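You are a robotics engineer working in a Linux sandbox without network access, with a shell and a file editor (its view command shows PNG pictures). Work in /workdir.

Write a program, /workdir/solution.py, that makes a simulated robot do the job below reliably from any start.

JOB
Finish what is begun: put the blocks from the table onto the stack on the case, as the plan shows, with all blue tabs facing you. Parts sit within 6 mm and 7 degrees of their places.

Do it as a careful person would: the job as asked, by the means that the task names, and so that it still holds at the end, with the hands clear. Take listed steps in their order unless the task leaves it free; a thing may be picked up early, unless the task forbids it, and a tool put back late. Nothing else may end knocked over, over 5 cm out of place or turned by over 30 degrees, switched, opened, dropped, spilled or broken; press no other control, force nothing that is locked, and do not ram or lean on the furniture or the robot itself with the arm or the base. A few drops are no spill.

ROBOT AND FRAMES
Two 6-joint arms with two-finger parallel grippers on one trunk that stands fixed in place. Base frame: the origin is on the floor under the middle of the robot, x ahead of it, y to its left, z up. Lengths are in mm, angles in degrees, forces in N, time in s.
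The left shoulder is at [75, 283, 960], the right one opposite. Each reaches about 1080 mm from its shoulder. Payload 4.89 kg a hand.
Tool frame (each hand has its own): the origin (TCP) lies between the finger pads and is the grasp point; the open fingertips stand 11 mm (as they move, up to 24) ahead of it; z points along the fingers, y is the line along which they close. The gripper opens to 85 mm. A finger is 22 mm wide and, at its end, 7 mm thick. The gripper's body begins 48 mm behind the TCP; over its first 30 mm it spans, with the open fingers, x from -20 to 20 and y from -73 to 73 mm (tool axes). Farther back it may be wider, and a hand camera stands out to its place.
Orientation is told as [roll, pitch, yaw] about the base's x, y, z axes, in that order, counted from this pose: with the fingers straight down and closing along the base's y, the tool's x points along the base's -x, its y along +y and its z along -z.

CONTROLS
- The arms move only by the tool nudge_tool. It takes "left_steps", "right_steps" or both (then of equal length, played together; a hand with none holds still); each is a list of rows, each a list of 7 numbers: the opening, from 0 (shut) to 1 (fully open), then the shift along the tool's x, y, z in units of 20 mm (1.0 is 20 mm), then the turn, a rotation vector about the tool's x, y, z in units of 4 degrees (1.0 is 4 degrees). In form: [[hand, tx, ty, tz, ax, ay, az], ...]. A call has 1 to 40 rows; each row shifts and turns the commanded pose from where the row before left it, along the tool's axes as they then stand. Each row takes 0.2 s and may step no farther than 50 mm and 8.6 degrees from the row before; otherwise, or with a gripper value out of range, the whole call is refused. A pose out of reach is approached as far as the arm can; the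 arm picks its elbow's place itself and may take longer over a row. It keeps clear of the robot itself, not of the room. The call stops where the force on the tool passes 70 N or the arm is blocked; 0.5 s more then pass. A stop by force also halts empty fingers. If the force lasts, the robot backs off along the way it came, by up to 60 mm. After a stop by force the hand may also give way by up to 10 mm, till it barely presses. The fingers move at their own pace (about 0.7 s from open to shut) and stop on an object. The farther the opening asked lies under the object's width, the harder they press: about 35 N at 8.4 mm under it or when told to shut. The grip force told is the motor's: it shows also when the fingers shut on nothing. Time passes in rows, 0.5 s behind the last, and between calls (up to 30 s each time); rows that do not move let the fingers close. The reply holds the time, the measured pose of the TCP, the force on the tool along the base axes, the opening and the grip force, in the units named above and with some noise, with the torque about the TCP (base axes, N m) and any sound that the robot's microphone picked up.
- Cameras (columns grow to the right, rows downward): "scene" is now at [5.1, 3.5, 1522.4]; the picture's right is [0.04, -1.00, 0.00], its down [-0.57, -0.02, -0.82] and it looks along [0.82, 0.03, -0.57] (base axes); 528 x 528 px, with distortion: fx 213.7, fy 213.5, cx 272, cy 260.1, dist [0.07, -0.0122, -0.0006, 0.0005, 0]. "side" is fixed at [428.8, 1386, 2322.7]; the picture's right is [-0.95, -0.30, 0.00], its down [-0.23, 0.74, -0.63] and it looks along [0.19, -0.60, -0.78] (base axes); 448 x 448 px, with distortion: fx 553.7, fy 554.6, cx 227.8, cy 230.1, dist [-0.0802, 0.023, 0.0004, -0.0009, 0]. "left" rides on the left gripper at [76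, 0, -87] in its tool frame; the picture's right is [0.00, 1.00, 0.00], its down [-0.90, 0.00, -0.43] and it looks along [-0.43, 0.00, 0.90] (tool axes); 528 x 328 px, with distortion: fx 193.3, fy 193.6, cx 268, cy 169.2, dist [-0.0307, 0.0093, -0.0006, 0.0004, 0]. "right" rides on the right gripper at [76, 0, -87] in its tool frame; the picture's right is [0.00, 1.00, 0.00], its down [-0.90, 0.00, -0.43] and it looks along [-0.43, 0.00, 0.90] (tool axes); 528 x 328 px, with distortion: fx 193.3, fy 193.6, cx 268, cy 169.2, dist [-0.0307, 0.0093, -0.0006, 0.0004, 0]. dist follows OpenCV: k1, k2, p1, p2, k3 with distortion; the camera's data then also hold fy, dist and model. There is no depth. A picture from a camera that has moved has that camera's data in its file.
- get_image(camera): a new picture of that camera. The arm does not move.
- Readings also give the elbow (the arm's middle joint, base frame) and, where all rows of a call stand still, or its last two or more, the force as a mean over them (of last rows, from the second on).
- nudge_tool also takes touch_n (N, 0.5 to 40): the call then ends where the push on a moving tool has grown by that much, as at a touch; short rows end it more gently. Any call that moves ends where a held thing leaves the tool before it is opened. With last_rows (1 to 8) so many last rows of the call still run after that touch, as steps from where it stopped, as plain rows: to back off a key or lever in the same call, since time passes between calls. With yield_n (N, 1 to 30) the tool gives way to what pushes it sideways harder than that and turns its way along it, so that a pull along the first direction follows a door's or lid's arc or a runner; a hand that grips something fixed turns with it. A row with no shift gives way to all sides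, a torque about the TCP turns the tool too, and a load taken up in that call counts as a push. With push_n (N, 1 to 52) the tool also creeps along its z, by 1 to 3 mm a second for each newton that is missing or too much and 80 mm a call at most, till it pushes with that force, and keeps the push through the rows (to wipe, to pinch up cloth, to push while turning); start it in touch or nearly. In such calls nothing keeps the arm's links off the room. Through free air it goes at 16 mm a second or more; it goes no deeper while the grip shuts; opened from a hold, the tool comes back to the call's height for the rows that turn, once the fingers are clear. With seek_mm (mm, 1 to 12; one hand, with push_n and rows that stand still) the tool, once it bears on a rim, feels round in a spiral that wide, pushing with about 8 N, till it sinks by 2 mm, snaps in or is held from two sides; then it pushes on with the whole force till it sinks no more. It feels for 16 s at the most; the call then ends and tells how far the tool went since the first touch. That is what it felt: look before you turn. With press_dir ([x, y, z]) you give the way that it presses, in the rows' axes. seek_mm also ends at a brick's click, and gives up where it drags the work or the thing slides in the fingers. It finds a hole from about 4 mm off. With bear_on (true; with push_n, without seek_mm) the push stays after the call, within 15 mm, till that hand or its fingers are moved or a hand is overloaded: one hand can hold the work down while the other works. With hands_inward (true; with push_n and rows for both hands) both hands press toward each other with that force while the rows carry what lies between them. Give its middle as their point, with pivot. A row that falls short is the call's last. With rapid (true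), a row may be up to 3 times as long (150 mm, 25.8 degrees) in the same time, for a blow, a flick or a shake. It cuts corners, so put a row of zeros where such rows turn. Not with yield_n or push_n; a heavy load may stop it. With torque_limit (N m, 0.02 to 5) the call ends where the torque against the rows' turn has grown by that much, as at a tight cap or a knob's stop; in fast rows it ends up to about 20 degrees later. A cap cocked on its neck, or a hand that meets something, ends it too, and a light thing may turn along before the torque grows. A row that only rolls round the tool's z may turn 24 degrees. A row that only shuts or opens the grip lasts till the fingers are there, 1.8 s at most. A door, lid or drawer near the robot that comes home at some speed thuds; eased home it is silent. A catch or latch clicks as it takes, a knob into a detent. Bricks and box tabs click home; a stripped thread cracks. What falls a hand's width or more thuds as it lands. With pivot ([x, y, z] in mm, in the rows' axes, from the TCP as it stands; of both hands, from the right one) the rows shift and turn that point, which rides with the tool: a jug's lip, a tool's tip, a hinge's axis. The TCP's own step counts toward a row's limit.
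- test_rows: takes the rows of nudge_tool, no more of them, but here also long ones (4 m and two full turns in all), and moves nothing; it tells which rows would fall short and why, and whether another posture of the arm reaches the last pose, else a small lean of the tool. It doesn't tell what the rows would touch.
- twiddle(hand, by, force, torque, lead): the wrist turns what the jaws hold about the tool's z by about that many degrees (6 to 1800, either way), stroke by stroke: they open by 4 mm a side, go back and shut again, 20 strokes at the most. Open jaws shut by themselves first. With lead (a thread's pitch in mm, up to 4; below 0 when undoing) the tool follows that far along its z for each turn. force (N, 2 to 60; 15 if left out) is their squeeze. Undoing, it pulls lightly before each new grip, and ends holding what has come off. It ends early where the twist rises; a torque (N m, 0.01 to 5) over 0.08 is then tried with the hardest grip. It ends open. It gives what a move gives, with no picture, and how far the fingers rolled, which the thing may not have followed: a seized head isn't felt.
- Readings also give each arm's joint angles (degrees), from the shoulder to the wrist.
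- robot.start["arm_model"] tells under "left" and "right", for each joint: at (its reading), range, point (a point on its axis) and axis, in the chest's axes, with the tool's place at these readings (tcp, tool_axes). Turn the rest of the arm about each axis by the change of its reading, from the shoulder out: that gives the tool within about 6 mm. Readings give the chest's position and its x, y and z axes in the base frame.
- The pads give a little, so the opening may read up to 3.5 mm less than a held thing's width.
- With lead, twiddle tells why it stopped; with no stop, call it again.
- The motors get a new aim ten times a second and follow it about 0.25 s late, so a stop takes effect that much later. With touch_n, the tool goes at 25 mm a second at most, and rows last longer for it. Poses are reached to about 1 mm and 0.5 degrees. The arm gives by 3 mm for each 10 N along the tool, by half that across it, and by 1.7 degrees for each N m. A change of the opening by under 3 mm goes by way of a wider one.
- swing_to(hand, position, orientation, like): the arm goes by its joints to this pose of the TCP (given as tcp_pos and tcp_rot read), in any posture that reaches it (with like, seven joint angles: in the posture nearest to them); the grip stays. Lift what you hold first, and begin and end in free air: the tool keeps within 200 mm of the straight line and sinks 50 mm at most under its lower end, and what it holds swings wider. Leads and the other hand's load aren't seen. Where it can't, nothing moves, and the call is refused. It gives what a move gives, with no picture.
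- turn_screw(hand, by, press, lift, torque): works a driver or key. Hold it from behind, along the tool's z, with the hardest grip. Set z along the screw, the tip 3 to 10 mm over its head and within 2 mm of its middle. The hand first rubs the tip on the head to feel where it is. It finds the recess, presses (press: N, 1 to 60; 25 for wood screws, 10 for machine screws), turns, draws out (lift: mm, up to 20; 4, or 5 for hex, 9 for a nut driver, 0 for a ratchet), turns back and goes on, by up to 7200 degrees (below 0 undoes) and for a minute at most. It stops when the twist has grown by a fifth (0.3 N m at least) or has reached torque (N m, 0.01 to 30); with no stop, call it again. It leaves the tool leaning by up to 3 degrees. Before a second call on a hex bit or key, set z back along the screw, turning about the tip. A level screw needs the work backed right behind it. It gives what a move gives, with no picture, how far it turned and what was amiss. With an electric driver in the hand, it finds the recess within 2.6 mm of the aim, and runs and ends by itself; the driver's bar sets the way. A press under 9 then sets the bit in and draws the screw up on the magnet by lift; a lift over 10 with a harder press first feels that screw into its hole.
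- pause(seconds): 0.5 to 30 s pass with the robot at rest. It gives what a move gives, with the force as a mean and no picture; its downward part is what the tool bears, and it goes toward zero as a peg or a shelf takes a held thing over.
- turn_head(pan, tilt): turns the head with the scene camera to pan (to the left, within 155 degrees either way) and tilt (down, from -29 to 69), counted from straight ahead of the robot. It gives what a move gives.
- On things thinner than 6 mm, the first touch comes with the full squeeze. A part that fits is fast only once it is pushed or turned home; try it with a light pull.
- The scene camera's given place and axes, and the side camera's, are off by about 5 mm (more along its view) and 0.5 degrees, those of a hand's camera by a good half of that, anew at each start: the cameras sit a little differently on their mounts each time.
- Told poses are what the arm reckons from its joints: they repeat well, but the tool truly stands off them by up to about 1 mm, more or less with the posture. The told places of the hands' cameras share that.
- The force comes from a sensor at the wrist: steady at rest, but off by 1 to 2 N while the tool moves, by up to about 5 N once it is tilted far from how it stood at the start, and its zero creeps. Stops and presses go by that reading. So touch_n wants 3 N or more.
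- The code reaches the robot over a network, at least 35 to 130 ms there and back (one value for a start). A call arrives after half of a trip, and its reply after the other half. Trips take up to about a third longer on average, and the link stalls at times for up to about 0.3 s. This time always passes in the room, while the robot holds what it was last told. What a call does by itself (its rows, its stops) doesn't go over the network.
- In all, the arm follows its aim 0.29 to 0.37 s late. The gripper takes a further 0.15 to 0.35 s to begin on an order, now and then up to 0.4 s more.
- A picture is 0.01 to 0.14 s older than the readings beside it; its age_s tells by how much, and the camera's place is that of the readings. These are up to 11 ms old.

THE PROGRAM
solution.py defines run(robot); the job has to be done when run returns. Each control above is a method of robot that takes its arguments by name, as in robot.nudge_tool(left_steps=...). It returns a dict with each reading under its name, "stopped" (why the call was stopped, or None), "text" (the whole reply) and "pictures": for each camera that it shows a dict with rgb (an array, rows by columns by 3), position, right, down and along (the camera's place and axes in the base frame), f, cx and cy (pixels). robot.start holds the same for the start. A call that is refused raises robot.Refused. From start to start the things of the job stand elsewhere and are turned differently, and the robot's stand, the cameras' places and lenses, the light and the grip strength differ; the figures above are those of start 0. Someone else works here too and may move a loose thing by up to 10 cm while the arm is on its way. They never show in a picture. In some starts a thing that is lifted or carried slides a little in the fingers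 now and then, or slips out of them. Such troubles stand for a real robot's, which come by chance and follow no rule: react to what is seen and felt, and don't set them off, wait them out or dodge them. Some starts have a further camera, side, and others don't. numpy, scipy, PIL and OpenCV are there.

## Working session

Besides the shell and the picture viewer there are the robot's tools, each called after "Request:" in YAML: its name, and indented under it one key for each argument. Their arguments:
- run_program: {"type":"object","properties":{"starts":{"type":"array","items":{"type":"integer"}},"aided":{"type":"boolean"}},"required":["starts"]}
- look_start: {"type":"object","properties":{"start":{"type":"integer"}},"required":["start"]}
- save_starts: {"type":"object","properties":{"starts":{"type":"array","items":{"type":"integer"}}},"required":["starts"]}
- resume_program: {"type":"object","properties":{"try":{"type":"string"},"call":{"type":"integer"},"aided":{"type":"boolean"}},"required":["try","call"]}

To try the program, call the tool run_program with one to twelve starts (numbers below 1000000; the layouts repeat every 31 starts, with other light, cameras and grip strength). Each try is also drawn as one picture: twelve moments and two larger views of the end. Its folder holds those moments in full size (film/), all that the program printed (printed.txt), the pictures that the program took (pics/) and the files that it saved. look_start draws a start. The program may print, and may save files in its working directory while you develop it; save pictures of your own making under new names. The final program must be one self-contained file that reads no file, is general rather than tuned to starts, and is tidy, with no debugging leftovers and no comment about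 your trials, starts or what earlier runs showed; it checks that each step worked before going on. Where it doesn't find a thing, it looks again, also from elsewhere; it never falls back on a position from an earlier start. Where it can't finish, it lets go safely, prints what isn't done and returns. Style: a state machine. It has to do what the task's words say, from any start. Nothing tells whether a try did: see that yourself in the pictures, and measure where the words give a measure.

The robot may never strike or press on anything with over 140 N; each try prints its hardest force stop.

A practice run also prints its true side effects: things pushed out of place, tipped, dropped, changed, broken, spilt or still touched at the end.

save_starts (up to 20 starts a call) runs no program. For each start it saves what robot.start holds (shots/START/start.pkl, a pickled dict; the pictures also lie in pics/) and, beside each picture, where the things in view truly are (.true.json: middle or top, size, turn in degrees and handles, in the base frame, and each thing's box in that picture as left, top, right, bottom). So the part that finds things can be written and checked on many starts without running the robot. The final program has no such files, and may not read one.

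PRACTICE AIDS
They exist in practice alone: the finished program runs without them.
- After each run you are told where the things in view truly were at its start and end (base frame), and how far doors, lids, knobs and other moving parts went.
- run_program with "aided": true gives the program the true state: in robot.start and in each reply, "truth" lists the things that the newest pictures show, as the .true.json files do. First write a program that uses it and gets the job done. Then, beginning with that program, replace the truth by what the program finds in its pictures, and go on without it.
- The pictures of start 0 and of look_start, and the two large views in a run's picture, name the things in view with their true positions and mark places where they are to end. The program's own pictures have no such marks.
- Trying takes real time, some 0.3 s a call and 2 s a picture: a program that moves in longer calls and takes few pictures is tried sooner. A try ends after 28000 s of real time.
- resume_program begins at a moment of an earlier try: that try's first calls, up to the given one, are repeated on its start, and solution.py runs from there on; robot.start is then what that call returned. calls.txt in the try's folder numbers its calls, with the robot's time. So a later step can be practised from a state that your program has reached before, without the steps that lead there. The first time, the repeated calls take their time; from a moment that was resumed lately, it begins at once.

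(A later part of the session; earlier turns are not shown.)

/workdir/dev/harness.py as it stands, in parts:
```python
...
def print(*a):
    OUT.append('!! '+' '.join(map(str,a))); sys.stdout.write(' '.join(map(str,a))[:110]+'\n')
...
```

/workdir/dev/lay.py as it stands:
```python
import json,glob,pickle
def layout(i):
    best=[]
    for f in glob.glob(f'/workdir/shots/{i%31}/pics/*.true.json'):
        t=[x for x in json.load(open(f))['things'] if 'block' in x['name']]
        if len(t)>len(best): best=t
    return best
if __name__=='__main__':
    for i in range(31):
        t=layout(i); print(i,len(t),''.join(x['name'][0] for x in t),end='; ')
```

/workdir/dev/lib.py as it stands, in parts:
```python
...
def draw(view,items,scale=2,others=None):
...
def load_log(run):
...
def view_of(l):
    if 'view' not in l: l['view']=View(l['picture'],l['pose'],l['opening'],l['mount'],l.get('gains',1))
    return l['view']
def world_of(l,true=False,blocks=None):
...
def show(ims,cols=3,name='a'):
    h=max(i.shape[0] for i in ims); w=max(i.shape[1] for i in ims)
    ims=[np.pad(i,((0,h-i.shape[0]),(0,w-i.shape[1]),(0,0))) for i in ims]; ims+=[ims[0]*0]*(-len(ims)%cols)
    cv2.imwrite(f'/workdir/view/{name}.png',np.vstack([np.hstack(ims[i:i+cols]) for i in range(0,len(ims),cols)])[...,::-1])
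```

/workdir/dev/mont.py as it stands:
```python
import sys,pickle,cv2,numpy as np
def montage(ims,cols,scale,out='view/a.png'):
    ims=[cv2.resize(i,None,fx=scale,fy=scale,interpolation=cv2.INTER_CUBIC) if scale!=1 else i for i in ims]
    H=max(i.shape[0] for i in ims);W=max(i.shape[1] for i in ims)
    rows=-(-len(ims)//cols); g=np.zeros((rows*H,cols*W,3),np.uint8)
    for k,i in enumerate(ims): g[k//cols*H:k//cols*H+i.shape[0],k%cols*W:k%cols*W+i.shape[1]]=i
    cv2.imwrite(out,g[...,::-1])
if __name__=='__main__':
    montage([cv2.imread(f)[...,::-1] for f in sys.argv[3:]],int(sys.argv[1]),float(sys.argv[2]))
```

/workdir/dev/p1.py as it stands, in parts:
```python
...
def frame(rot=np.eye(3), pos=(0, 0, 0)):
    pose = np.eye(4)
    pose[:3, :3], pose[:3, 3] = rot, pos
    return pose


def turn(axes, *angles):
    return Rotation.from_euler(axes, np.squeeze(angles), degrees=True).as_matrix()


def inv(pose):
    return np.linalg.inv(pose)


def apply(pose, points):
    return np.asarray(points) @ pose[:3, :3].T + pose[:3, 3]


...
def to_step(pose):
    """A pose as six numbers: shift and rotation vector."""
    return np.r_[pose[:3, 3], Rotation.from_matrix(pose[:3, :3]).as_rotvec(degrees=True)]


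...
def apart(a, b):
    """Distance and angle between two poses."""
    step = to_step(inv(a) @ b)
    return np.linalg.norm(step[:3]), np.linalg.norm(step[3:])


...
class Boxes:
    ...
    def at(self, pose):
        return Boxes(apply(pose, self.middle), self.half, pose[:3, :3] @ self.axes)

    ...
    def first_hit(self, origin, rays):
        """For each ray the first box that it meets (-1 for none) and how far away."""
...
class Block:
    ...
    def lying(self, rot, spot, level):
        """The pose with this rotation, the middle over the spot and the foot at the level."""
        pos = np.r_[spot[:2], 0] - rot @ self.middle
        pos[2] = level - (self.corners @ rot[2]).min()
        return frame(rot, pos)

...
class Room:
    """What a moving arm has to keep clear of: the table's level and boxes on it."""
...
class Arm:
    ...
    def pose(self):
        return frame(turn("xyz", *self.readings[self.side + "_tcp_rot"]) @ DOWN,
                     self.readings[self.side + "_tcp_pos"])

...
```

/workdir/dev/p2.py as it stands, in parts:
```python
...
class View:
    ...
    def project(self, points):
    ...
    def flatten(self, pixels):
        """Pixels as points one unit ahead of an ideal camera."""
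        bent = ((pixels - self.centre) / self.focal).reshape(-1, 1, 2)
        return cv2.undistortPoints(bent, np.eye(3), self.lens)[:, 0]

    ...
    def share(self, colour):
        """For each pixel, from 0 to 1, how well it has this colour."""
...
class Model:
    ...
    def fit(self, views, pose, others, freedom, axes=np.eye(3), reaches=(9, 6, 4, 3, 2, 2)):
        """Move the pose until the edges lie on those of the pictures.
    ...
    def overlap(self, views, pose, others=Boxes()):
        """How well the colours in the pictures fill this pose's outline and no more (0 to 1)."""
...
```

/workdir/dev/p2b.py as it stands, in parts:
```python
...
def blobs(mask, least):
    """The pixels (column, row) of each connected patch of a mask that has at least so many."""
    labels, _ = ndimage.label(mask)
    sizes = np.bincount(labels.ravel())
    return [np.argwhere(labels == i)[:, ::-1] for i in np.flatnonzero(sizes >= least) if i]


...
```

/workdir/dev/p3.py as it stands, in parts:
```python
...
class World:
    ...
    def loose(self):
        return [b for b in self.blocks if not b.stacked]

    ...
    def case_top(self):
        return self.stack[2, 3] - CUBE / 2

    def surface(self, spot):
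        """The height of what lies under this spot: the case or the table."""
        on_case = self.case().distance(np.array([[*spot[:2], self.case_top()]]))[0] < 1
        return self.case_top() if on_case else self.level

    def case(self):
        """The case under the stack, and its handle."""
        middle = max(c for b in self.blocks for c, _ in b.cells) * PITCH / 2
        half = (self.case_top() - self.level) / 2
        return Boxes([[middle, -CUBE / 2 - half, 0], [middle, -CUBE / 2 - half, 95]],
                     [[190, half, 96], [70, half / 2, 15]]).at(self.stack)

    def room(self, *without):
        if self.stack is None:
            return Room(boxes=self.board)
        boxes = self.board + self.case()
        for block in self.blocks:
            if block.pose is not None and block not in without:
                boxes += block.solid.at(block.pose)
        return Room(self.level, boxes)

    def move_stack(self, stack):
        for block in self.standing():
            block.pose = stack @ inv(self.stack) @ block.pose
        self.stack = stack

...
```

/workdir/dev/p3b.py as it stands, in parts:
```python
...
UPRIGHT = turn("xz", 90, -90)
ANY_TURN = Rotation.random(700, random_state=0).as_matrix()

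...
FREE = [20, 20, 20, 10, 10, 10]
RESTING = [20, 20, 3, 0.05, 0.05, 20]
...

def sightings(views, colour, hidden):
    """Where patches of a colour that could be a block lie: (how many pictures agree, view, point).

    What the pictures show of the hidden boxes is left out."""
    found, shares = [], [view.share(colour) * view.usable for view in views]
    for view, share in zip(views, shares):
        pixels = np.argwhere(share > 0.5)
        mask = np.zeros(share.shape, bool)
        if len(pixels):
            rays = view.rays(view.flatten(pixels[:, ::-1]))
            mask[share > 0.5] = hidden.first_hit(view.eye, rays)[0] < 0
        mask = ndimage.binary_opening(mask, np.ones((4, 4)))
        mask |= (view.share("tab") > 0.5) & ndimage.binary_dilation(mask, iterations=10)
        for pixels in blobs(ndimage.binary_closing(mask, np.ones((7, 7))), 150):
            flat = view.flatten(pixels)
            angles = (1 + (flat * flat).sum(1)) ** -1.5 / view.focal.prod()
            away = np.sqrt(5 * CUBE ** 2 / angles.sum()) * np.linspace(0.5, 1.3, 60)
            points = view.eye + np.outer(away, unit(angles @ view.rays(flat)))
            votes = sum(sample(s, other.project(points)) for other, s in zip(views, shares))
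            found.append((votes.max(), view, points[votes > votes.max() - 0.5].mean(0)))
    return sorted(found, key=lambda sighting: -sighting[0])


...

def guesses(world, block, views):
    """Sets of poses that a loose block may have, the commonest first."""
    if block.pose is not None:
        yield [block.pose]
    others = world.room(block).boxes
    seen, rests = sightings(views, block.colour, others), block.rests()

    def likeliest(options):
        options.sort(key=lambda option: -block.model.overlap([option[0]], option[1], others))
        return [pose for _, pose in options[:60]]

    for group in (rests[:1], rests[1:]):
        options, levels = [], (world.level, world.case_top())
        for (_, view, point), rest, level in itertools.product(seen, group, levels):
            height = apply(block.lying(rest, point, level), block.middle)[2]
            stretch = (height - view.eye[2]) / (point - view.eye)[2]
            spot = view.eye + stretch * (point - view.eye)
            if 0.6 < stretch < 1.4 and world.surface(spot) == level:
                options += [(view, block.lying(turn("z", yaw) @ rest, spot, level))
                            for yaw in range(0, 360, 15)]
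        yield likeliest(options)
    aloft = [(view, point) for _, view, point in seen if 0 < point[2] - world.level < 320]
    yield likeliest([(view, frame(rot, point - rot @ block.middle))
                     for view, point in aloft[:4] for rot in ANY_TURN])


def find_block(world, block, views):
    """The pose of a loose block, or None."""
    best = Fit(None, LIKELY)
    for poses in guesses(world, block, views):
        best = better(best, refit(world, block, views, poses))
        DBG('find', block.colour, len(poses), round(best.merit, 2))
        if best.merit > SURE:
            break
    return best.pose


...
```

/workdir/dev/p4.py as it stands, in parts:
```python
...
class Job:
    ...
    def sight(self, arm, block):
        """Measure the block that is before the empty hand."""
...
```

```bash
cd /workdir; head -80 runs/038_start961005/out.txt | cut -c1-200; cat dev/t45.py; cat dev/truth.py | head -40
```

```text
survey t=169.2 
    pic 0
    pic 1
    pic 2
    pic 3
    pic 4
    pic 5
    pic 6
    pic 7
    pic 8
    pic 9
    track [-1.1  0.3  0.1 -0.  -0.1  0. ] 0.62
    track [ 0.  0.  0. -0. -0.  0.] 0.62
    check green [ 0.5  0.  -0.6  0.   0.2  0. ] 0.61
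    check purple [ 1.1 -0.4 -0.2  0.   0.2 -0. ] 0.76
    check red [-0.2  1.3  0.7  0.   0.1 -0. ] 0.72
    check blue [-0.  -0.4 -0.5  0.   0.   0. ] 0.66
    check white [-2.1 -1.3  0.2 -0.  -3.1  0. ] 0.16
    check yellow [-1.8  1.6  7.9  4.4  8.2 -0.5] 0.05
    check pink [-0.8 -0.2  2.1  0.  -3.9 -0. ] 0.07
    check teal [ 0.5  0.   2.2 -0.   6.7 -0. ] 0.07
    check red [-6.8  1.   3.2  0.  14.6  0. ] 0.06
    check orange [-2.2  0.4 -2.5  0.  13.   0. ] 0.02
    find white 60 0.45
    find white 60 0.45
    find white 60 0.45
    find yellow 60 0.74
    find pink 60 0.65
    find teal 60 0.71
    find red 60 0.62
    find orange 60 0.68
choose t=210.4 
survey t=210.4 
    pic 10
    pic 11
    pic 12
    pic 13
    pic 14
    pic 15
    pic 16
    pic 17
    track [ 0.  -0.4  0.3  0.   0.1  0. ] 0.46
    check green [-0.8  1.9  0.8 -0.   0.2 -0. ] 0.6
    check purple [ 1.6 -0.5 -0.6  0.  -0.3  0. ] 0.73
    check red [ 0.2  1.1  0.5  0.  -0.9 -0. ] 0.67
    check blue [-1.   0.2 -0.4  0.   0.4  0. ] 0.64
    find white 1 0.42
    find white 60 0.47
    find white 60 0.52
    find white 60 0.52
    find yellow 1 0.83
    find pink 1 0.8
    find teal 1 0.68
    find red 1 0.69
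    find orange 1 0.69
choose t=278.2 
approach t=278.2 white left 62.0
    pic 18 truth-belief [ 215.6 -279.1  -33.8] -175.0 0
    sight white [-10.1   0.3 -16.   -0.  -14.5  -0. ] 0.15
!! approach: the white block of column 6, row 3 is not where it was
recover t=312.3 white left 62.0
survey t=316.0 
    pic 19
    pic 20
    pic 21
    pic 22
    pic 23
    pic 24
    pic 25
    pic 26
    pic 27
    pic 28
    track [ 0.2  0.8  0.1 -0.   0.   0. ] 0.58
    check green [ 0.3  0.3  1.   0.   0.6 -0. ] 0.58
    check purple [ 1.4 -1.1 -0.4  0.   0.3  0. ] 0.72
    check red [-0.9  0.9  0.4  0.   0.2 -0. ] 0.7
    check blue [-0.4 -0.5 -0.1  0.  -0.7  0. ] 0.65
    check white [-3.5  0.2 -1.1  0.   4.   0. ] 0.18
    find white 60 0.45
    find white 60 0.49
exec(open('dev/lib.py').read())
arms=make_arms(); w=true_world(arms,layout(18)); b=[b for b in w.loose() if b.colour=='yellow'][0]
for m in w.holds(b,b.pose,cube_grasps(b))[:6]:
    tool=b.pose@m.grasp.pose; goal=tool@frame(pos=(0,0,-BACK_OFF))
    print(m.grasp.point,tool[:3,2],'gap to block where it lies',round(m.arm.clearance([goal],Room(boxes=b.solid.at(b.pose)),62),1),'where last measured',round(m.arm.clearance([goal],Room(boxes=b.solid.at(shifted(b.pose,45*UP))),62),1))
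PLAN=[('red',[(6,0),(7,0),(6,1),(7,1)],(7,0)),('green',[(3,0),(4,0),(5,0),(3,1)],(4,0)),('purple',[(0,0),(1,0),(2,0),(2,1)],(1,0)),
('yellow',[(1,1),(1,2),(2,2),(2,3)],(1,2)),('blue',[(4,1),(4,2),(3,2),(3,3)],(4,2)),('white',[(5,1),(5,2),(5,3),(6,2)],(5,2)),
('pink',[(0,1),(0,2),(0,3),(1,3)],(0,2)),('teal',[(7,2),(7,3),(7,4),(6,3)],(7,3)),('red',[(4,3),(4,4),(5,4),(6,4)],(5,4)),('orange',[(0,4),(1,4),(2,4),(3,4)],(1,4))]
def true_blocks(things):
    out=[]
    for (c,cells,tab),t in zip(PLAN,things):
        b=Block(c,cells,tab)
        R=turn('z',t['yaw'])@turn('x',t['tilt'])
        mid=(b.corners.max(0)+b.corners.min(0))/2
        b.pose=frame(R,np.array(t['centre'])-R@mid); b.stacked=t['tilt']>80
        out.append(b)
    return out
def true_stack(blocks):
    T=blocks[1].pose@inv(blocks[1].slot)
    x=round(T[0,3]/50)*50; y=round((T[1,3]-3.5*PITCH)/50)*50+3.5*PITCH
    T[:3,3]=[x,y,820+CUBE/2]
    return T
def true_room(blocks,stack,skip=()):
    bx=Boxes([[3.5*PITCH,-CUBE/2-40,0]],[[190,40,110]]).at(stack)
    for b in blocks:
        if b not in skip: bx=bx+b.solid.at(b.pose)
    return Room(740,bx)
def true_world(arms,things):
    w=World(arms); w.blocks=true_blocks(things); w.stack=true_stack(w.blocks); w.level=740.; w.blocks=stacking_order(w.blocks)
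    cx,cy=w.stack[0,3],w.stack[1,3]-131.25
    w.spots=np.array([(cx+x,cy+y) for x in range(-120,150,25) for y in range(-500,560,25)],float)
    return w
```

```bash
cd /workdir; cat > dev/t46.py <<'E'
exec(open('dev/lib.py').read())
L=load_log('038_start961005')
l=L[10]; w=world_of(l); b=[b for b in w.blocks if b.colour=='white'][0]
views=[view_of(k) for k in L[:10]]
t=[t for k in L[:10] for t in k['truth'] if 'white' in t['name']][0]; print(t)
mid=(b.corners.max(0)+b.corners.min(0))/2
R=turn('z',t['yaw'])@turn('x',t['tilt']); P=frame(R,np.array(t['centre'])-R@mid)
print('belief',b.pose[:3,3],b.pose[2,2],'true',P[:3,3])
others=w.room(b).boxes
for name,p in (('true',P),('belief',b.pose)):
    q,s=b.model.fit(views,p,others,RESTING); print(name,to_step(inv(p)@q),s,b.model.overlap(views,q,others),[round(b.model.overlap([v],q,others),2) for v in views])
ims=[]
for i in (2,3,4,7,8,9):
    v=views[i]; a=draw(v,[b.solid.at(P),b.solid.at(b.pose)],1)
    ims+= [a,np.repeat((v.share('white')*255).astype(np.uint8)[...,None],3,2)]
show(ims,4)
E
python dev/t46.py
```

```text
Traceback (most recent call last):
  File "/workdir/dev/t46.py", line 5, in <module>
    t=[t for k in L[:10] for t in k['truth'] if 'white' in t['name']][0]; print(t)
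      ~~~~~~~~~~~~~~~~~~~~~~~~~~~~~~~~~~~~~~~~~~~~~~~~~~~~~~~~~~~~~~~^^^
IndexError: list index out of range
```

View /workdir/view/a.png

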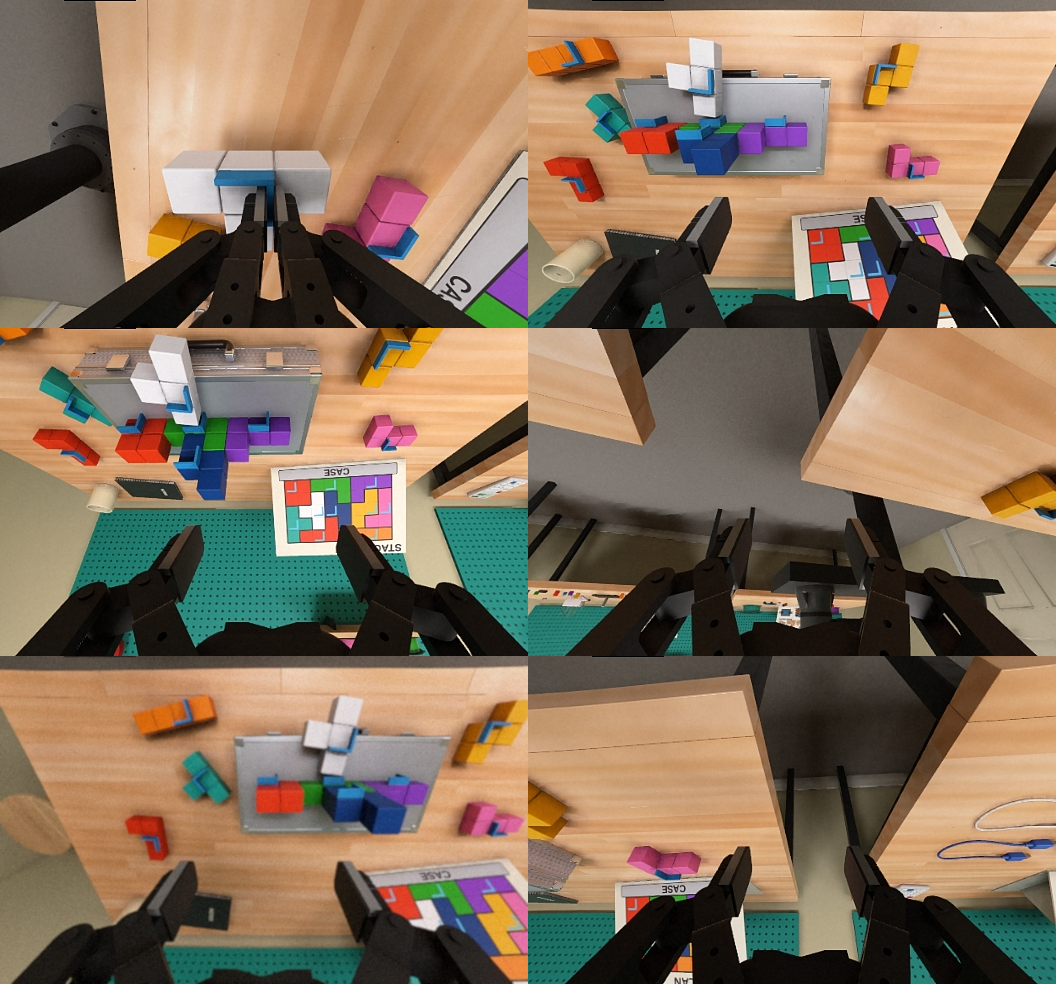

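```bash
cd /workdir; sed -i "s/^t=\[t for k in L\[:10\].*/t=min([t for k in L[:10] for t in k['truth'] if 'block' in t['name']],key=lambda t:np.linalg.norm(np.subtract(t['centre'],(706,-36,845)))); print(t)/" dev/t46.py; python dev/t46.py
```

```text
{'name': 't-shaped block', 'centre': [706.0, -36.0, 845.0], 'size': [74.0, 112.0, 50.0], 'yaw': -98.0, 'tilt': 0, 'foot_top_z': [820.0, 870.0]}
belief [1183.49 1004.67  767.16] 0.9999999999559895 true [708.61 -17.43 838.35]
true [-0.76 -0.64  1.96  0.   -0.   -0.16] 0.7172652689265884 0.8654629066153408 [np.float64(0.72), np.float64(0.0), np.float64(0.0), np.float64(0.81), np.float64(0.82), np.float64(0.61), np.float64(0.0), np.float64(0.0), np.float64(0.76), np.float64(0.81)]
belief [-0.59 -0.07 -0.17  0.    0.    0.43] 0.4361089017692962 0.4594318454987347 [np.float64(0.0), np.float64(0.49), np.float64(0.0), np.float64(0.0), np.float64(0.42), np.float64(0.0), np.float64(0.0), np.float64(0.0), np.float64(0.0), np.float64(0.0)]
```

View /workdir/view/a.png

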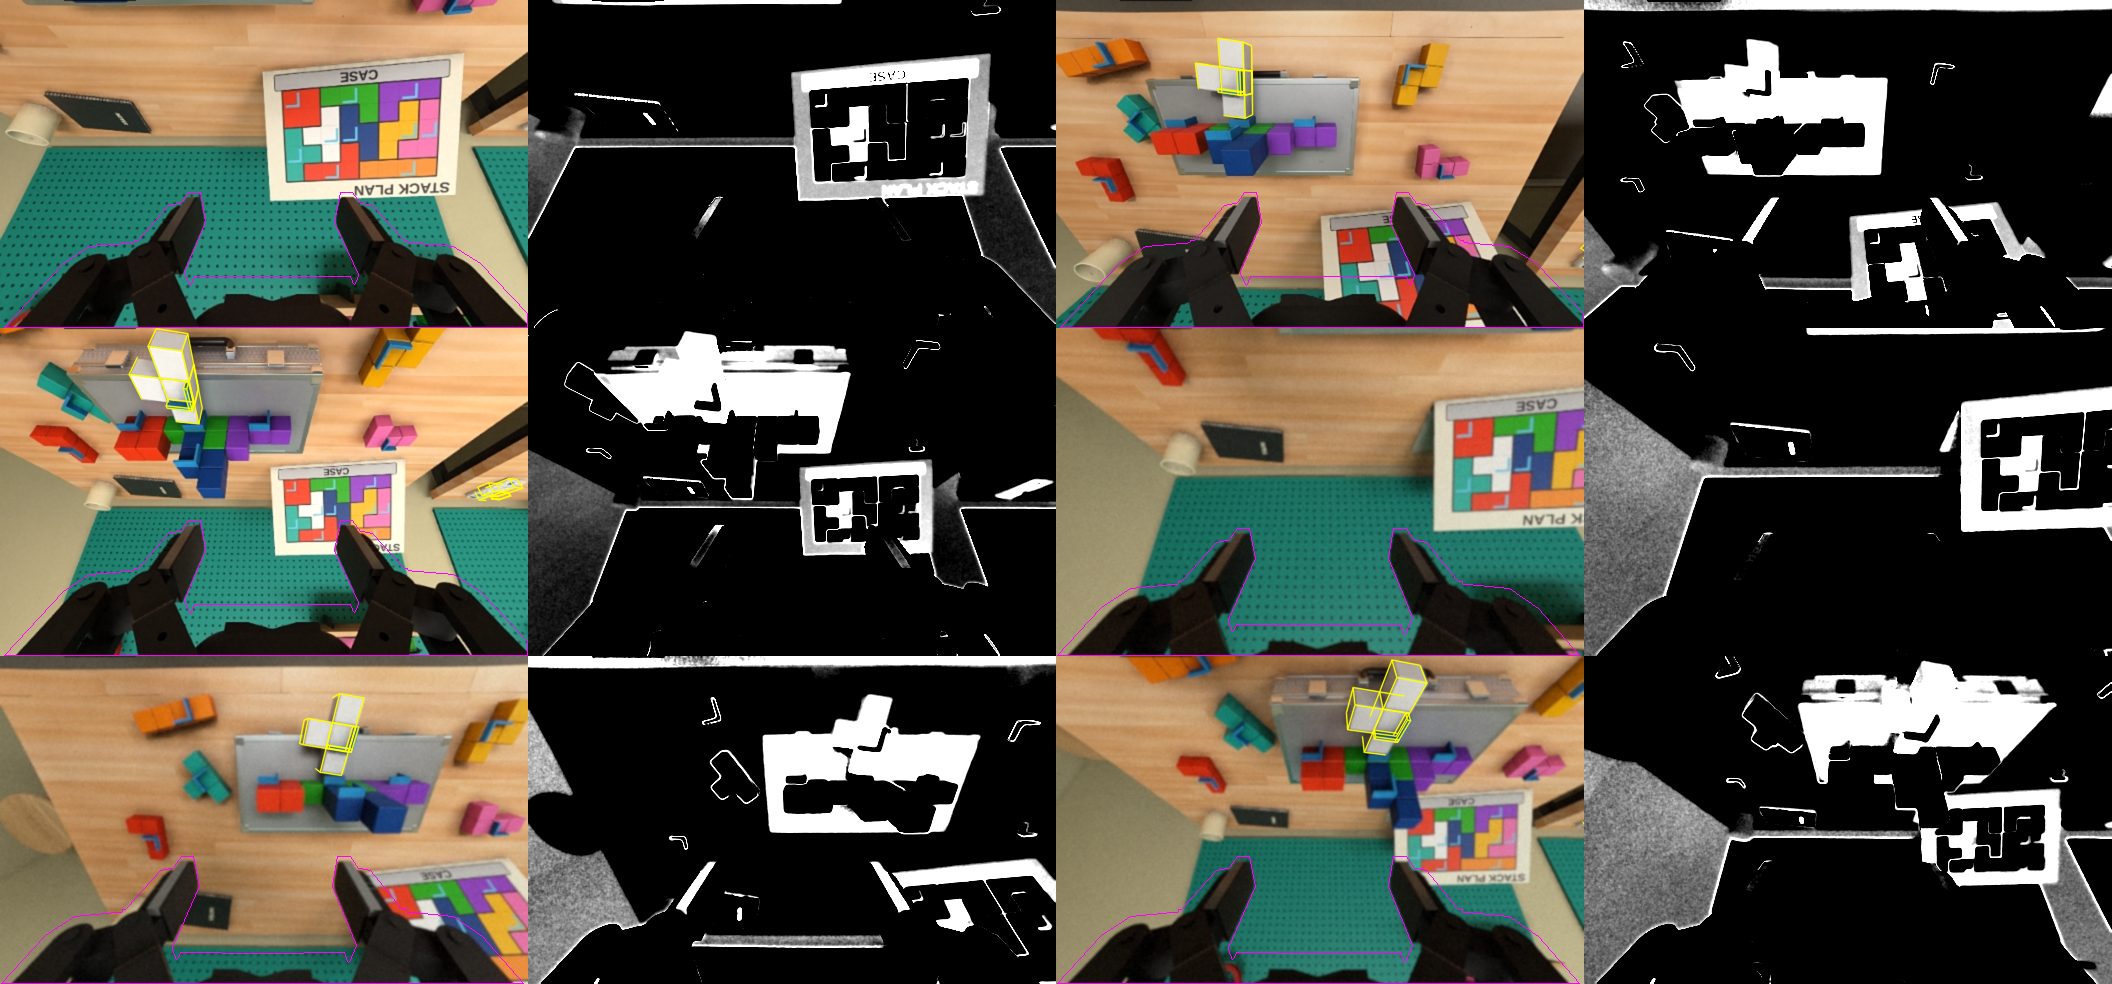

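```bash
cd /workdir; cp dev/p3b.py dev/p3b_036.py.bak; cp dev/p3.py dev/p3_036.py.bak; grep -n "def blobs" -A10 dev/p2b.py dev/p2.py dev/p1.py | head -30; grep -n "^class Block" -A85 dev/p1.py; ls runs | tr '\n' ' ' | cut -c1-3000; ls runs/*/log.pkl | wc -l
```

```text
dev/p2b.py:10:def blobs(mask, least):
dev/p2b.py-11-    """The pixels (column, row) of each connected patch of a mask that has at least so many."""
dev/p2b.py-12-    labels, _ = ndimage.label(mask)
dev/p2b.py-13-    sizes = np.bincount(labels.ravel())
dev/p2b.py-14-    return [np.argwhere(labels == i)[:, ::-1] for i in np.flatnonzero(sizes >= least) if i]
dev/p2b.py-15-
dev/p2b.py-16-
dev/p2b.py-17-def quadrangle(points):
dev/p2b.py-18-    """Corners of the outline of these points, from its four longest sides, clockwise."""
dev/p2b.py-19-    hull = cv2.convexHull(points.astype(np.float32))
dev/p2b.py-20-    hull = cv2.approxPolyDP(hull, 0.004 * cv2.arcLength(hull, True), True)[:, 0]
144:class Block:
145-    """A piece of the plan, and what is known of the real block."""
146-
147-    def __init__(self, colour, cells, tab):
148-        self.colour, self.cells, self.tab = colour, sorted(cells), tab
149-        self.name = f"{colour} block of column {tab[0] + 1}, row {tab[1] + 1}"
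150-        self.column = np.mean([c for c, _ in cells])
151-        self.bottom = min(r for _, r in cells)
152-        self.cubes = np.array([[c - tab[0], r - tab[1], 0] for c, r in self.cells]) * PITCH
153-        self.middle = self.cubes.mean(0)
154-        along, across = (RIB_END - RIB_OUT) / 2, RIB_OUT - RIB_THICK / 2
155-        length, rise = RIB_END + RIB_OUT, (CUBE + RIB_HEIGHT) / 2
156-        self.body = Boxes(self.cubes, np.full(self.cubes.shape, CUBE / 2))
157-        self.ribs = Boxes([[along, across, rise], [-across, -along, rise]],
158-                          np.array([[length, RIB_THICK, RIB_HEIGHT],
159-                                    [RIB_THICK, length, RIB_HEIGHT]]) / 2)
160-        pairs = [(a, b) for a, b in itertools.combinations(self.cubes, 2)
161-                 if np.linalg.norm(a - b) < 1.1 * PITCH]
162-        self.filling = Boxes([(a + b) / 2 for a, b in pairs],
163-                             [(np.abs(a - b) + CUBE) / 2 for a, b in pairs])
164-        self.solid = self.ribs + self.filling
165-        self.corners = self.solid.points()
166-        self.skin = np.r_[self.body.points((-1, 0, 1)), self.ribs.points()]
167-        self.slot = frame(pos=(tab[0] * PITCH, tab[1] * PITCH, 0))
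168-        self.steady = self.rests(margin=8)
169-        self.model = Model.of((self, frame()))
170-        self.pose = None
171-        self.stacked = False
172-
173-    def rests(self, margin=-1.0):
174-        """The rotations in which the block can lie on a level surface, tab up first.
175-
176-        Its middle has to be over the outline of its support, by the margin."""
177-        normals = ConvexHull(self.corners).equations[:, :3]
178-        found = []
179-        for down in sorted(np.unique(normals.round(6) + 0, axis=0), key=lambda d: d[2]):
180-            rot = Rotation.align_vectors([-UP], [down])[0].as_matrix()
181-            points = (self.corners - self.middle) @ rot.T
182-            support = points[points[:, 2] < points[:, 2].min() + 0.01, :2]
183-            if ConvexHull(support).equations[:, 2].max() < -margin:
184-                found.append(rot)
185-        return found
186-
187-    def lying(self, rot, spot, level):
188-        """The pose with this rotation, the middle over the spot and the foot at the level."""
189-        pos = np.r_[spot[:2], 0] - rot @ self.middle
190-        pos[2] = level - (self.corners @ rot[2]).min()
191-        return frame(rot, pos)
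192-
193-    def foot(self):
194-        return apply(self.pose, self.corners)[:, 2].min()
195-
196-    def centre(self):
197-        return apply(self.pose, self.middle)
198-
199-
200-def fingertip(opening):
201-    """How far the fingertips stand ahead of the TCP; the fingers swing on 57 mm links."""
202-    return np.sqrt(57.0 ** 2 - (opening / 2 - 6) ** 2) - 33.0
203-
204-
205-def hand_balls(opening):
206-    """Balls (x, y, z, radius) that fill the fingers, the gripper and its camera."""
207-    tip, inner = fingertip(opening), opening / 2
208-    balls = [(82, 0, -98, 30), (55, 0, -120, 22), (0, 0, -88, 40), (0, 0, -125, 44),
209-             (0, 0, -165, 44), (0, 0, -205, 44), (0, 0, -255, 50)]
210-    for side in (-1, 1):
211-        for x in (-7.5, 0, 7.5):
212-            balls += [(x, side * (inner + 3.5), tip - back, 3.5) for back in (3.5, 9)]
213-        for x in (-4, 4):
214-            balls += [(x, side * (inner + 7), tip - back, 7) for back in (15, 24, 33)]
215-        balls += [(0, side * (inner + 12), tip - 46, 12), (0, side * (inner + 20), tip - 62, 17),
216-                  (0, side * 9, tip - 50, 16), (0, side * 55, -78, 21), (0, side * 25, -68, 20)]
217-    return np.array(balls, float)
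218-
219-
220-# ---------------------------------------------------------------- the arms
221-
222-class Kinematics:
223-    """Closed-form model of one arm, elbow up.
224-
225-    Joints: pan, shoulder, elbow, wrist pitch, wrist yaw and roll."""
226-
227-    def __init__(self, model, chest):
228-        point, axis = np.array(model["point"]), np.array(model["axis"])
229-        side = axis[1]
002_start1 004_start0 005_start0 006_start0 007_start0 008_start15 008_start16 008_start18 008_start3 008_start33 008_start39 009_start0 009_start16 009_start3 010_start100 010_start101 010_start102 010_start103 010_start104 010_start105 010_start106 010_start107 010_start108 010_start110 010_start111 010_start112 011_start113 011_start114 011_start115 011_start116 011_start117 011_start118 011_start119 011_start120 012_start1201 012_start1202 012_start1203 012_start1204 012_start1205 012_start1206 012_start1207 012_start1208 012_start1210 012_start1211 012_start1213 012_start1214 013_start121 013_start122 013_start123 013_start125 013_start126 013_start128 013_start129 013_start130 013_start131 013_start132 014_start126 015_start2015 015_start2018 015_start2021 015_start2022 015_start2023 015_start2024 015_start2025 015_start2026 015_start2027 015_start2028 015_start2029 015_start2030 016_start310001 016_start310002 016_start310004 016_start310005 016_start310016 016_start310017 016_start310018 016_start310019 016_start310020 016_start310021 016_start310022 016_start310023 017_start620024 017_start620025 017_start620026 017_start620027 017_start620028 017_start620029 017_start620030 018_start620030 019_start620030 020_start620030 021_start620030 022_start620030 023_start620030 024_start620030 025_start620030 026_start118 026_start119 026_start1204 026_start1214 026_start129 026_start620030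 027_start930000 027_start930001 027_start930002 027_start930003 027_start930004 027_start930005 027_start930006 027_start930007 027_start930008 027_start930009 027_start930010 028_start930008 029_start930008 030_start0 030_start1 030_start15 030_start3 031_start930008 032_start930007 032_start930008 032_start930009 033_start1204 033_start620030 034_start121 034_start122 034_start123 034_start125 034_start126 034_start128 034_start130 034_start131 035_start930011 035_start930012 035_start930013 035_start930014 035_start930015 035_start930016 035_start930017 035_start930018 035_start930019 035_start930020 036_start930021 036_start930022 036_start930023 036_start930024 036_start930025 036_start930026 036_start930027 036_start930028 036_start930029 036_start930030 036_start961018 037_start961000 037_start961001 037_start961002 037_start961003 037_start961004 037_start961005 037_start961006 037_start961007 037_start961008 037_start961009 038_start961005 
75
```

```bash
cd /workdir; python - <<'E'
p='dev/p3b.py'; s=open(p).read()
old=s[s.index("def sightings("):s.index("        mask |= (view.share(\"tab\")")]
new='''def unexplained(view, colour, hidden):
    """The mask of the pixels that have this colour and show none of the hidden boxes."""
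    mask = view.share(colour) * view.usable > 0.5
    if mask.any():
        rays = view.rays(view.flatten(np.argwhere(mask)[:, ::-1]))
        mask[mask.copy()] = hidden.first_hit(view.eye, rays)[0] < 0
    return mask


def sightings(views, colour, hidden):
    """Where patches of a colour that could be a block lie: (how many pictures agree, view, point).

    What the pictures show of the hidden boxes is left out."""
    found, shares = [], [view.share(colour) * view.usable for view in views]
    for view in views:
        mask = ndimage.binary_opening(unexplained(view, colour, hidden), np.ones((4, 4)))
'''
s=s.replace(old,new)
old=s[s.index("def guesses("):s.index("def find_block(")]
new='''def resting_along(world, block, rests, anchor, view, ray, stretches):
    """Poses on the table or the case that put a point of a block (anchor) on a line of sight.

    stretches: the least and the most times the ray's length that it may be away."""
    for rest, level in itertools.product(rests, (world.level, world.case_top())):
        stretch = (apply(block.lying(rest, (0, 0), level), anchor) - view.eye)[2] / ray[2]
        if stretches[0] < stretch < stretches[1] and world.over_table(view.eye + stretch * ray):
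            for rot in ANY_YAW @ rest:
                pose = frame(rot, view.eye + stretch * ray - rot @ anchor)
                if world.surface(apply(pose, block.middle)) == level:
                    yield view, pose


def guesses(world, block, views):
    """Sets of poses that a loose block may have, the commonest first."""
    if block.pose is not None:
        yield [block.pose]

    # A white block does not stand out from the case; there its tab gives it away.
    things, others, rests = world.things(block), world.room(block).boxes, block.rests()
    seen = sightings(views, block.colour, others if block.colour == "white" else things)
    patches = [(block.middle, view, point - view.eye, (0.6, 1.4)) for _, view, point in seen]
    tabs = [(block.ribs.middle.mean(0), view, view.rays(view.flatten(pixels)).mean(0), (100, 700))
            for view in views for pixels in blobs(unexplained(view, "tab", things), 40)]

    def likeliest(options):
        options.sort(key=lambda option: -block.model.overlap([option[0]], option[1], others))
        return [pose for _, pose in options[:60]]

    for group, clues in itertools.product((rests[:1], rests[1:]), (patches, tabs)):
        yield likeliest([option for clue in clues
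                         for option in resting_along(world, block, group, *clue)])
    aloft = [(view, point) for _, view, point in seen
             if 0 < point[2] - world.level < 320 and world.over_table(point)]
    yield likeliest([(view, frame(rot, point - rot @ block.middle))
                     for view, point in aloft[:4] for rot in ANY_TURN])


'''
s=s.replace(old,new)
s=s.replace('''ANY_TURN = Rot''','''ANY_YAW = np.array([turn("z", yaw) for yaw in range(0, 360, 15)])
ANY_TURN = Rot''')
open(p,'w').write(s)

p='dev/p3.py'; s=open(p).read()
old=s[s.index("    def room(self, *without):"):s.index("    def move_stack(")]
new='''    def things(self, *without):
        """The boxes of the plan's board and of the blocks."""
        return sum((block.solid.at(block.pose) for block in self.blocks
                    if block.pose is not None and block not in without), self.board)

    def room(self, *without):
        if self.stack is None:
            return Room(boxes=self.board)
        return Room(self.level, self.things(*without) + self.case())

'''
s=s.replace(old,new)
s=s.replace('''    def surface(self, spot):''','''    def over_table(self, spot):
        """Whether this spot may be over the table, as far as that is known."""
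        return not len(self.spots) or np.linalg.norm(self.spots - spot[:2], axis=1).min() < 250

    def surface(self, spot):''')
open(p,'w').write(s)
E
cat > dev/t47.py <<'E'
exec(open('dev/lib.py').read())
from multiprocessing import Pool
def one(run):
    out=[]
    try: L=load_log(run)
    except Exception as e: return [f'{run} skip {e!r}'[:80]]
    if L[0]['truth'] is None: aided=False
    else: aided=True
    groups=[[l for l in g] for k,g in itertools.groupby(L,lambda l:l['tag']) if k=='survey']
    for g in groups[:3]:
        g=g[:10]; nxt=next((l for l in L[g[-1]['i']+1:] if l['stack'] is not None),None)
        if nxt is None: continue
        w=world_of(nxt); views=[view_of(l) for l in g]
        if g[0]['stack'] is None: w.spots=np.zeros((0,2))
        was={b:b.pose for b in w.loose()}; res=[]; t0=time.time()
        for b in w.loose(): b.pose=None
        for b in w.loose():
            b.pose=find_block(w,b,views)
            if b.pose is None: res.append(f'{b.colour}:NONE'+('(was none)' if was[b] is None else '')); continue
            if aided:
                c=apply(b.pose,(b.corners.max(0)+b.corners.min(0))/2)
                e=min(np.linalg.norm(t['centre']-c) for l in g for t in l['truth'] if 'block' in t['name'])
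            else: e=apart(b.pose,was[b])[0] if was[b] is not None else 999
            res.append(f'{e:.0f}' if e<7 else f'{b.colour}:{e:.0f}')
        out.append(f"{run} {g[0]['i']} {'A' if aided else '-'} {' '.join(res)} {time.time()-t0:.0f}s")
    return out
runs=sorted(f.split('/')[1] for p in sys.argv[1:] for f in glob.glob(f'runs/{p}*/log.pkl'))
with Pool(os.cpu_count()) as P:
    for o in P.imap(one,runs): print('\n'.join(o),flush=True)
E
nproc; OMP_NUM_THREADS=1 timeout 560 python dev/t47.py 038 034 033 032 031 026
```

```text
2
026_start118 0 A 2 4 2 3 3 2 1 22s
026_start119 0 A 2 2 1 2 3 3 4 25s
026_start1204 0 A 3 3 3 4 4 3 2 26s
026_start1214 0 A 2 1 2 2 2 2 2 22s
026_start129 0 A 3 5 4 5 2 3 3 44s
026_start620030 0 A 2 2 2 1 3 3 4 20s
031_start930008 0 A pink:NONE(was none) 2 4 4 33s
032_start930007 0 A 3 3 3 2 2 2 2 24s
032_start930008 0 A 2 1 2 1 4 3 3 26s
032_start930009 0 A 4 3 3 4 2 2 1 24s
033_start1204 0 A 3 3 3 4 4 3 3 25s
033_start620030 0 A 2 2 2 1 3 3 4 22s
034_start121 0 A 2 2 2 1 2 2 2 22s
034_start121 25 A 1 1 2 2 orange:7 41s
034_start121 66 A 2 2 7s
034_start122 0 A 3 3 2 3 3 4 2 22s
034_start122 26 A white:358 2 3 4 4 3 35s
034_start123 0 A 3 3 4 3 2 2 4 19s
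034_start123 39 A teal:11 2 3 8s
034_start123 50 A teal:10 2 3 6s
034_start125 0 A 4 3 4 4 2 5 2 21s
034_start125 29 A 4 4 3 1 2 15s
034_start126 0 A 3 3 3 4 3 5 2 21s
034_start126 28 A 4 5 3 2 3 13s
034_start126 40 A 5 4 3 2 3 13s
034_start128 0 A 5 3 3 2 4 3 3 20s
034_start128 45 A red:59 4 25s
034_start128 56 A red:64 orange:10 9s
034_start130 0 A 2 4 2 3 2 2 2 21s
034_start130 17 A 1 4 1 5 1 1 1 26s
034_start131 0 A 2 2 2 3 1 2 2 24s
034_start131 36 A 3 1 2 2 14s
038_start961005 0 A 2 2 1 4 4 3 20s
038_start961005 19 A 3 2 0 4 4 4 23s
038_start961005 30 A 2 1 0 3 3 2 15s
```

```bash
cd /workdir; for r in 122 128; do echo == $r; grep -n '!!\|FORCED\|find white\|find red' runs/034_start$r/out.txt | cut -c1-150 | head -24; done
cat > dev/t48.py <<'E'
exec(open('dev/lib.py').read())
def DBG(*a): print('  ',*a)
ims=[]
for run,i,col in (('034_start122',26,'white'),('034_start128',45,'red')):
    L=load_log(run); g=[l for l in L[i:i+10] if l['tag']=='survey']; w=world_of(L[g[-1]['i']+1]); views=[view_of(l) for l in g]
    b=[b for b in w.loose() if b.colour==col][0]; was=b.pose; b.pose=None; p=find_block(w,b,views)
    mid=(b.corners.max(0)+b.corners.min(0))/2
    print(run,'was',was is not None and apply(was,mid),'now',apply(p,mid),p[:3,2])
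    print({tuple(t['centre']):(t['name'][:8],t['tilt']) for l in g for t in l['truth'] if 'block' in t['name']})
    vs=sorted(views,key=lambda v:-b.model.overlap([v],p,w.room(b).boxes))[:3]
    ims+=[draw(v,[b.solid.at(p)],1) for v in vs]
show(ims,3)
E
python dev/t48.py
```

```text
== 122
25:    find white 60 0.61
29:    find red 60 0.76
110:    FORCED DROP (np.int64(4), 0.7494229040116472)
111:!! carry: the left arm did not arrive (dropped)
113:!! the white block of column 6, row 3 has slipped out of the fingers
131:    find white 60 0.47
132:    find white 60 0.54
133:    find white 60 0.54
137:    find red 1 0.74
154:    find white 1 0.51
155:    find white 60 0.51
156:    find white 60 0.51
157:    find white 60 0.51
161:    find red 1 0.75
180:    find white 1 0.47
181:    find white 60 0.47
182:    find white 60 0.47
183:    find white 60 0.53
187:    find red 1 0.71
206:    find white 1 0.45
207:    find white 60 0.45
208:    find white 60 0.45
209:    find white 60 0.45
213:    find red 1 0.75
== 128
25:    find white 60 0.72
29:    find red 60 0.73
211:    FORCED DROP (np.int64(8), 0.9657755571882027)
212:!! carry: the right arm did not arrive (dropped)
214:!! the red block of column 6, row 5 has slipped out of the fingers
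236:    find red 60 0.38
237:    find red 60 0.4
238:    find red 60 0.49
245:!! approach: the red block of column 6, row 5 is not where it was
266:    find red 24 0.38
267:    find red 60 0.57
268:    find red 60 0.57
273:!! search: not found: the orange block of column 2, row 5
296:    find red 1 0.38
297:    find red 60 0.45
298:    find red 60 0.45
299:    find red 60 0.76
402:!! The stack stands as the plan shows.
   find white 60 0.38
   find white 0 0.38
   find white 60 0.38
   find white 0 0.38
   find white 60 0.43
034_start122 was [1175.01 1306.39  778.73] now [1185.46   88.5   759.34] [-0.02  0.93  0.37]
{(843.0, -163.0, 857.0): ('square b', 90), (844.0, -69.0, 857.0): ('l-shaped', 90), (844.0, 43.0, 857.0): ('l-shaped', 90), (781.0, 265.0, 765.0): ('zigzag b', 0), (843.0, -49.0, 913.0): ('zigzag b', 90), (184.0, -104.0, 76.0): ('t-shaped', 149), (872.0, 494.0, 765.0): ('l-shaped', 0), (846.0, -641.0, 765.0): ('t-shaped', 0), (791.0, -519.0, 765.0): ('l-shaped', 0), (941.0, -308.0, 765.0): ('straight', 0)}
   find red 60 0.38
   find red 60 0.38
   find red 60 0.38
   find red 60 0.39
   find red 60 0.5
034_start128 was [ 673.23 -267.46  807.44] now [ 715.21 -254.01  806.71] [ 0.67 -0.16  0.73]
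{(793.0, -213.0, 857.0): ('square b', 90), (793.0, -118.0, 857.0): ('l-shaped', 90), (794.0, -7.0, 857.0): ('l-shaped', 90), (795.0, -24.0, 913.0): ('zigzag b', 90), (793.0, -99.0, 913.0): ('zigzag b', 90), (795.0, -177.0, 913.0): ('t-shaped', 90), (794.0, 13.0, 913.0): ('l-shaped', 90), (794.0, -216.0, 950.0): ('t-shaped', 90), (657.0, -244.0, 802.0): ('l-shaped', 49), (592.0, -237.0, 765.0): ('straight', 1)}
```

View /workdir/view/a.png

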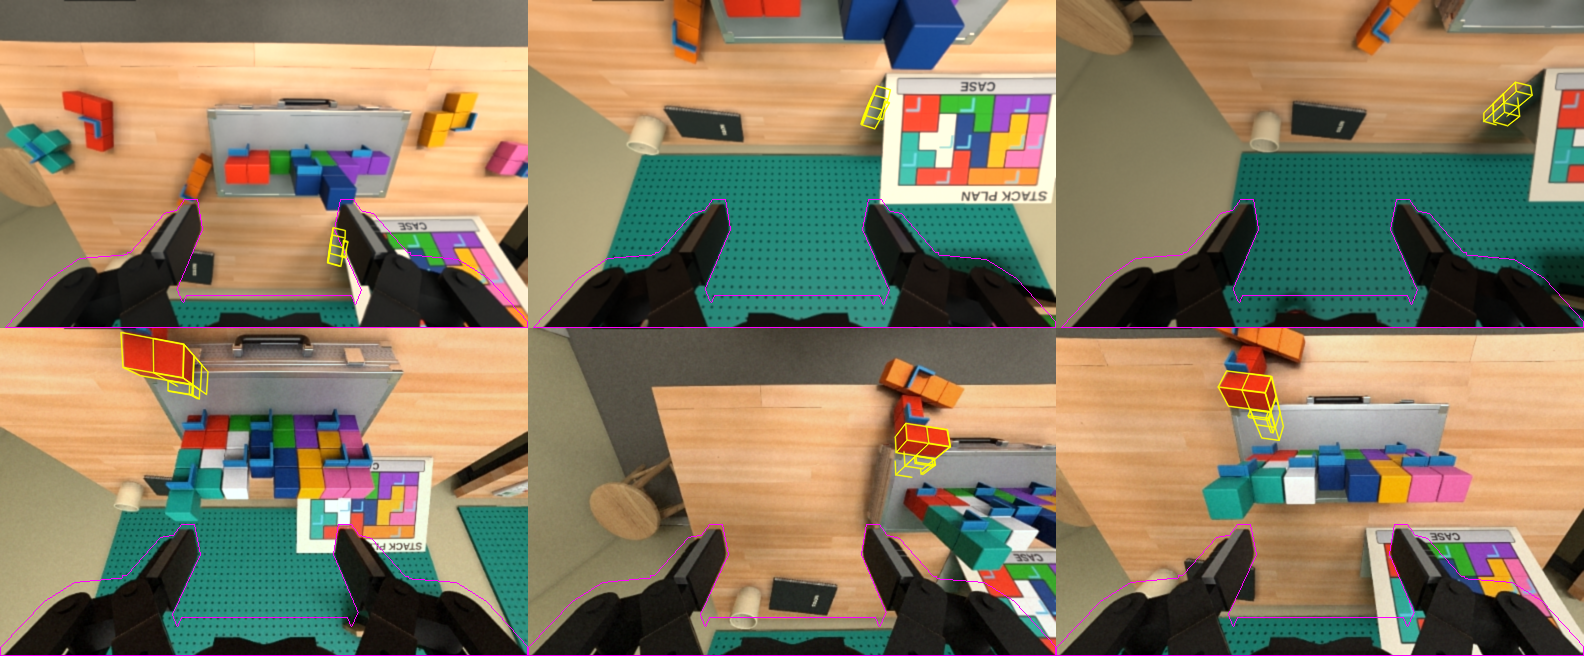

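```bash
cd /workdir; cat > dev/t49.py <<'E'
exec(open('dev/lib.py').read())
L=load_log('034_start122'); g=[l for l in L[26:36] if l['tag']=='survey']; w=world_of(L[g[-1]['i']+1]); views=[view_of(l) for l in g]
b=[b for b in w.loose() if b.colour=='white'][0]; b.pose=None; p=find_block(w,b,views); o=w.room(b).boxes
print(p[:3,3],[round(float(b.model.overlap([v],p,o)),2) for v in views],b.model.overlap(views,p,o),b.model.fit(views,p,o,FREE)[1])
ims=[]
for v in views:
    c=v.project(apply(p,b.middle)[None])[0].astype(int)
    if 40<c[0]<488 and 40<c[1]<288:
        a=draw(v,[b.solid.at(p)],3)[3*(c[1]-40):3*(c[1]+40),3*(c[0]-40):3*(c[0]+40)]; ims.append(a)
show(ims,4)
E
python dev/t49.py; grep -n "class Boxes" -A62 dev/p1.py
```

```text
[1186.99   89.2   739.52] [0.0, 0.0, 0.0, 0.0, 0.0, 0.25, 0.34, 0.59, 0.68, 0.0] 0.5428224811959479 0.3583081483631899
105:class Boxes:
106-    """Boxes in space: their middles, axes and half sizes."""
107-
108-    def __init__(self, middle=(), half=(), axes=None):
109-        self.middle = np.array(middle, float).reshape(-1, 3)
110-        self.half = np.array(half, float).reshape(-1, 3)
111-        self.axes = np.tile(np.eye(3), (len(self.middle), 1, 1)) if axes is None else axes
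112-
113-    def __len__(self):
114-        return len(self.middle)
115-
116-    def __add__(self, other):
117-        return Boxes(np.r_[self.middle, other.middle], np.r_[self.half, other.half],
118-                     np.concatenate([self.axes, other.axes]))
119-
120-    def at(self, pose):
121-        return Boxes(apply(pose, self.middle), self.half, pose[:3, :3] @ self.axes)
122-
123-    def points(self, steps=(-1, 1)):
124-        local = np.array(list(itertools.product(steps, repeat=3))) * self.half[:, None]
125-        return (local @ self.axes.transpose(0, 2, 1) + self.middle[:, None]).reshape(-1, 3)
126-
127-    def distance(self, points):
128-        """From each point to the nearest box."""
129-        local = (points - self.middle[:, None]) @ self.axes
130-        out = np.maximum(np.abs(local) - self.half[:, None], 0)
131-        return np.sqrt((out * out).sum(2).min(0, initial=1e12))
132-
133-    def first_hit(self, origin, rays):
134-        """For each ray the first box that it meets (-1 for none) and how far away."""
135-        start = (origin - self.middle)[:, None] @ self.axes
136-        rate = 1 / (rays @ self.axes + 1e-12)
137-        mid, span = -start * rate, self.half[:, None] * np.abs(rate)
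138-        enter, leave = (mid - span).max(2), (mid + span).min(2)
139-        enter = np.where((enter < leave) & (enter > 0), enter, np.inf)
140-        enter = np.vstack([np.full(len(rays), 1e9), enter])
141-        return enter.argmin(0) - 1, enter.min(0)
142-
143-
144-class Block:
145-    """A piece of the plan, and what is known of the real block."""
146-
147-    def __init__(self, colour, cells, tab):
148-        self.colour, self.cells, self.tab = colour, sorted(cells), tab
149-        self.name = f"{colour} block of column {tab[0] + 1}, row {tab[1] + 1}"
150-        self.column = np.mean([c for c, _ in cells])
151-        self.bottom = min(r for _, r in cells)
152-        self.cubes = np.array([[c - tab[0], r - tab[1], 0] for c, r in self.cells]) * PITCH
153-        self.middle = self.cubes.mean(0)
154-        along, across = (RIB_END - RIB_OUT) / 2, RIB_OUT - RIB_THICK / 2
155-        length, rise = RIB_END + RIB_OUT, (CUBE + RIB_HEIGHT) / 2
156-        self.body = Boxes(self.cubes, np.full(self.cubes.shape, CUBE / 2))
157-        self.ribs = Boxes([[along, across, rise], [-across, -along, rise]],
158-                          np.array([[length, RIB_THICK, RIB_HEIGHT],
159-                                    [RIB_THICK, length, RIB_HEIGHT]]) / 2)
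160-        pairs = [(a, b) for a, b in itertools.combinations(self.cubes, 2)
161-                 if np.linalg.norm(a - b) < 1.1 * PITCH]
162-        self.filling = Boxes([(a + b) / 2 for a, b in pairs],
163-                             [(np.abs(a - b) + CUBE) / 2 for a, b in pairs])
164-        self.solid = self.ribs + self.filling
165-        self.corners = self.solid.points()
166-        self.skin = np.r_[self.body.points((-1, 0, 1)), self.ribs.points()]
167-        self.slot = frame(pos=(tab[0] * PITCH, tab[1] * PITCH, 0))
```

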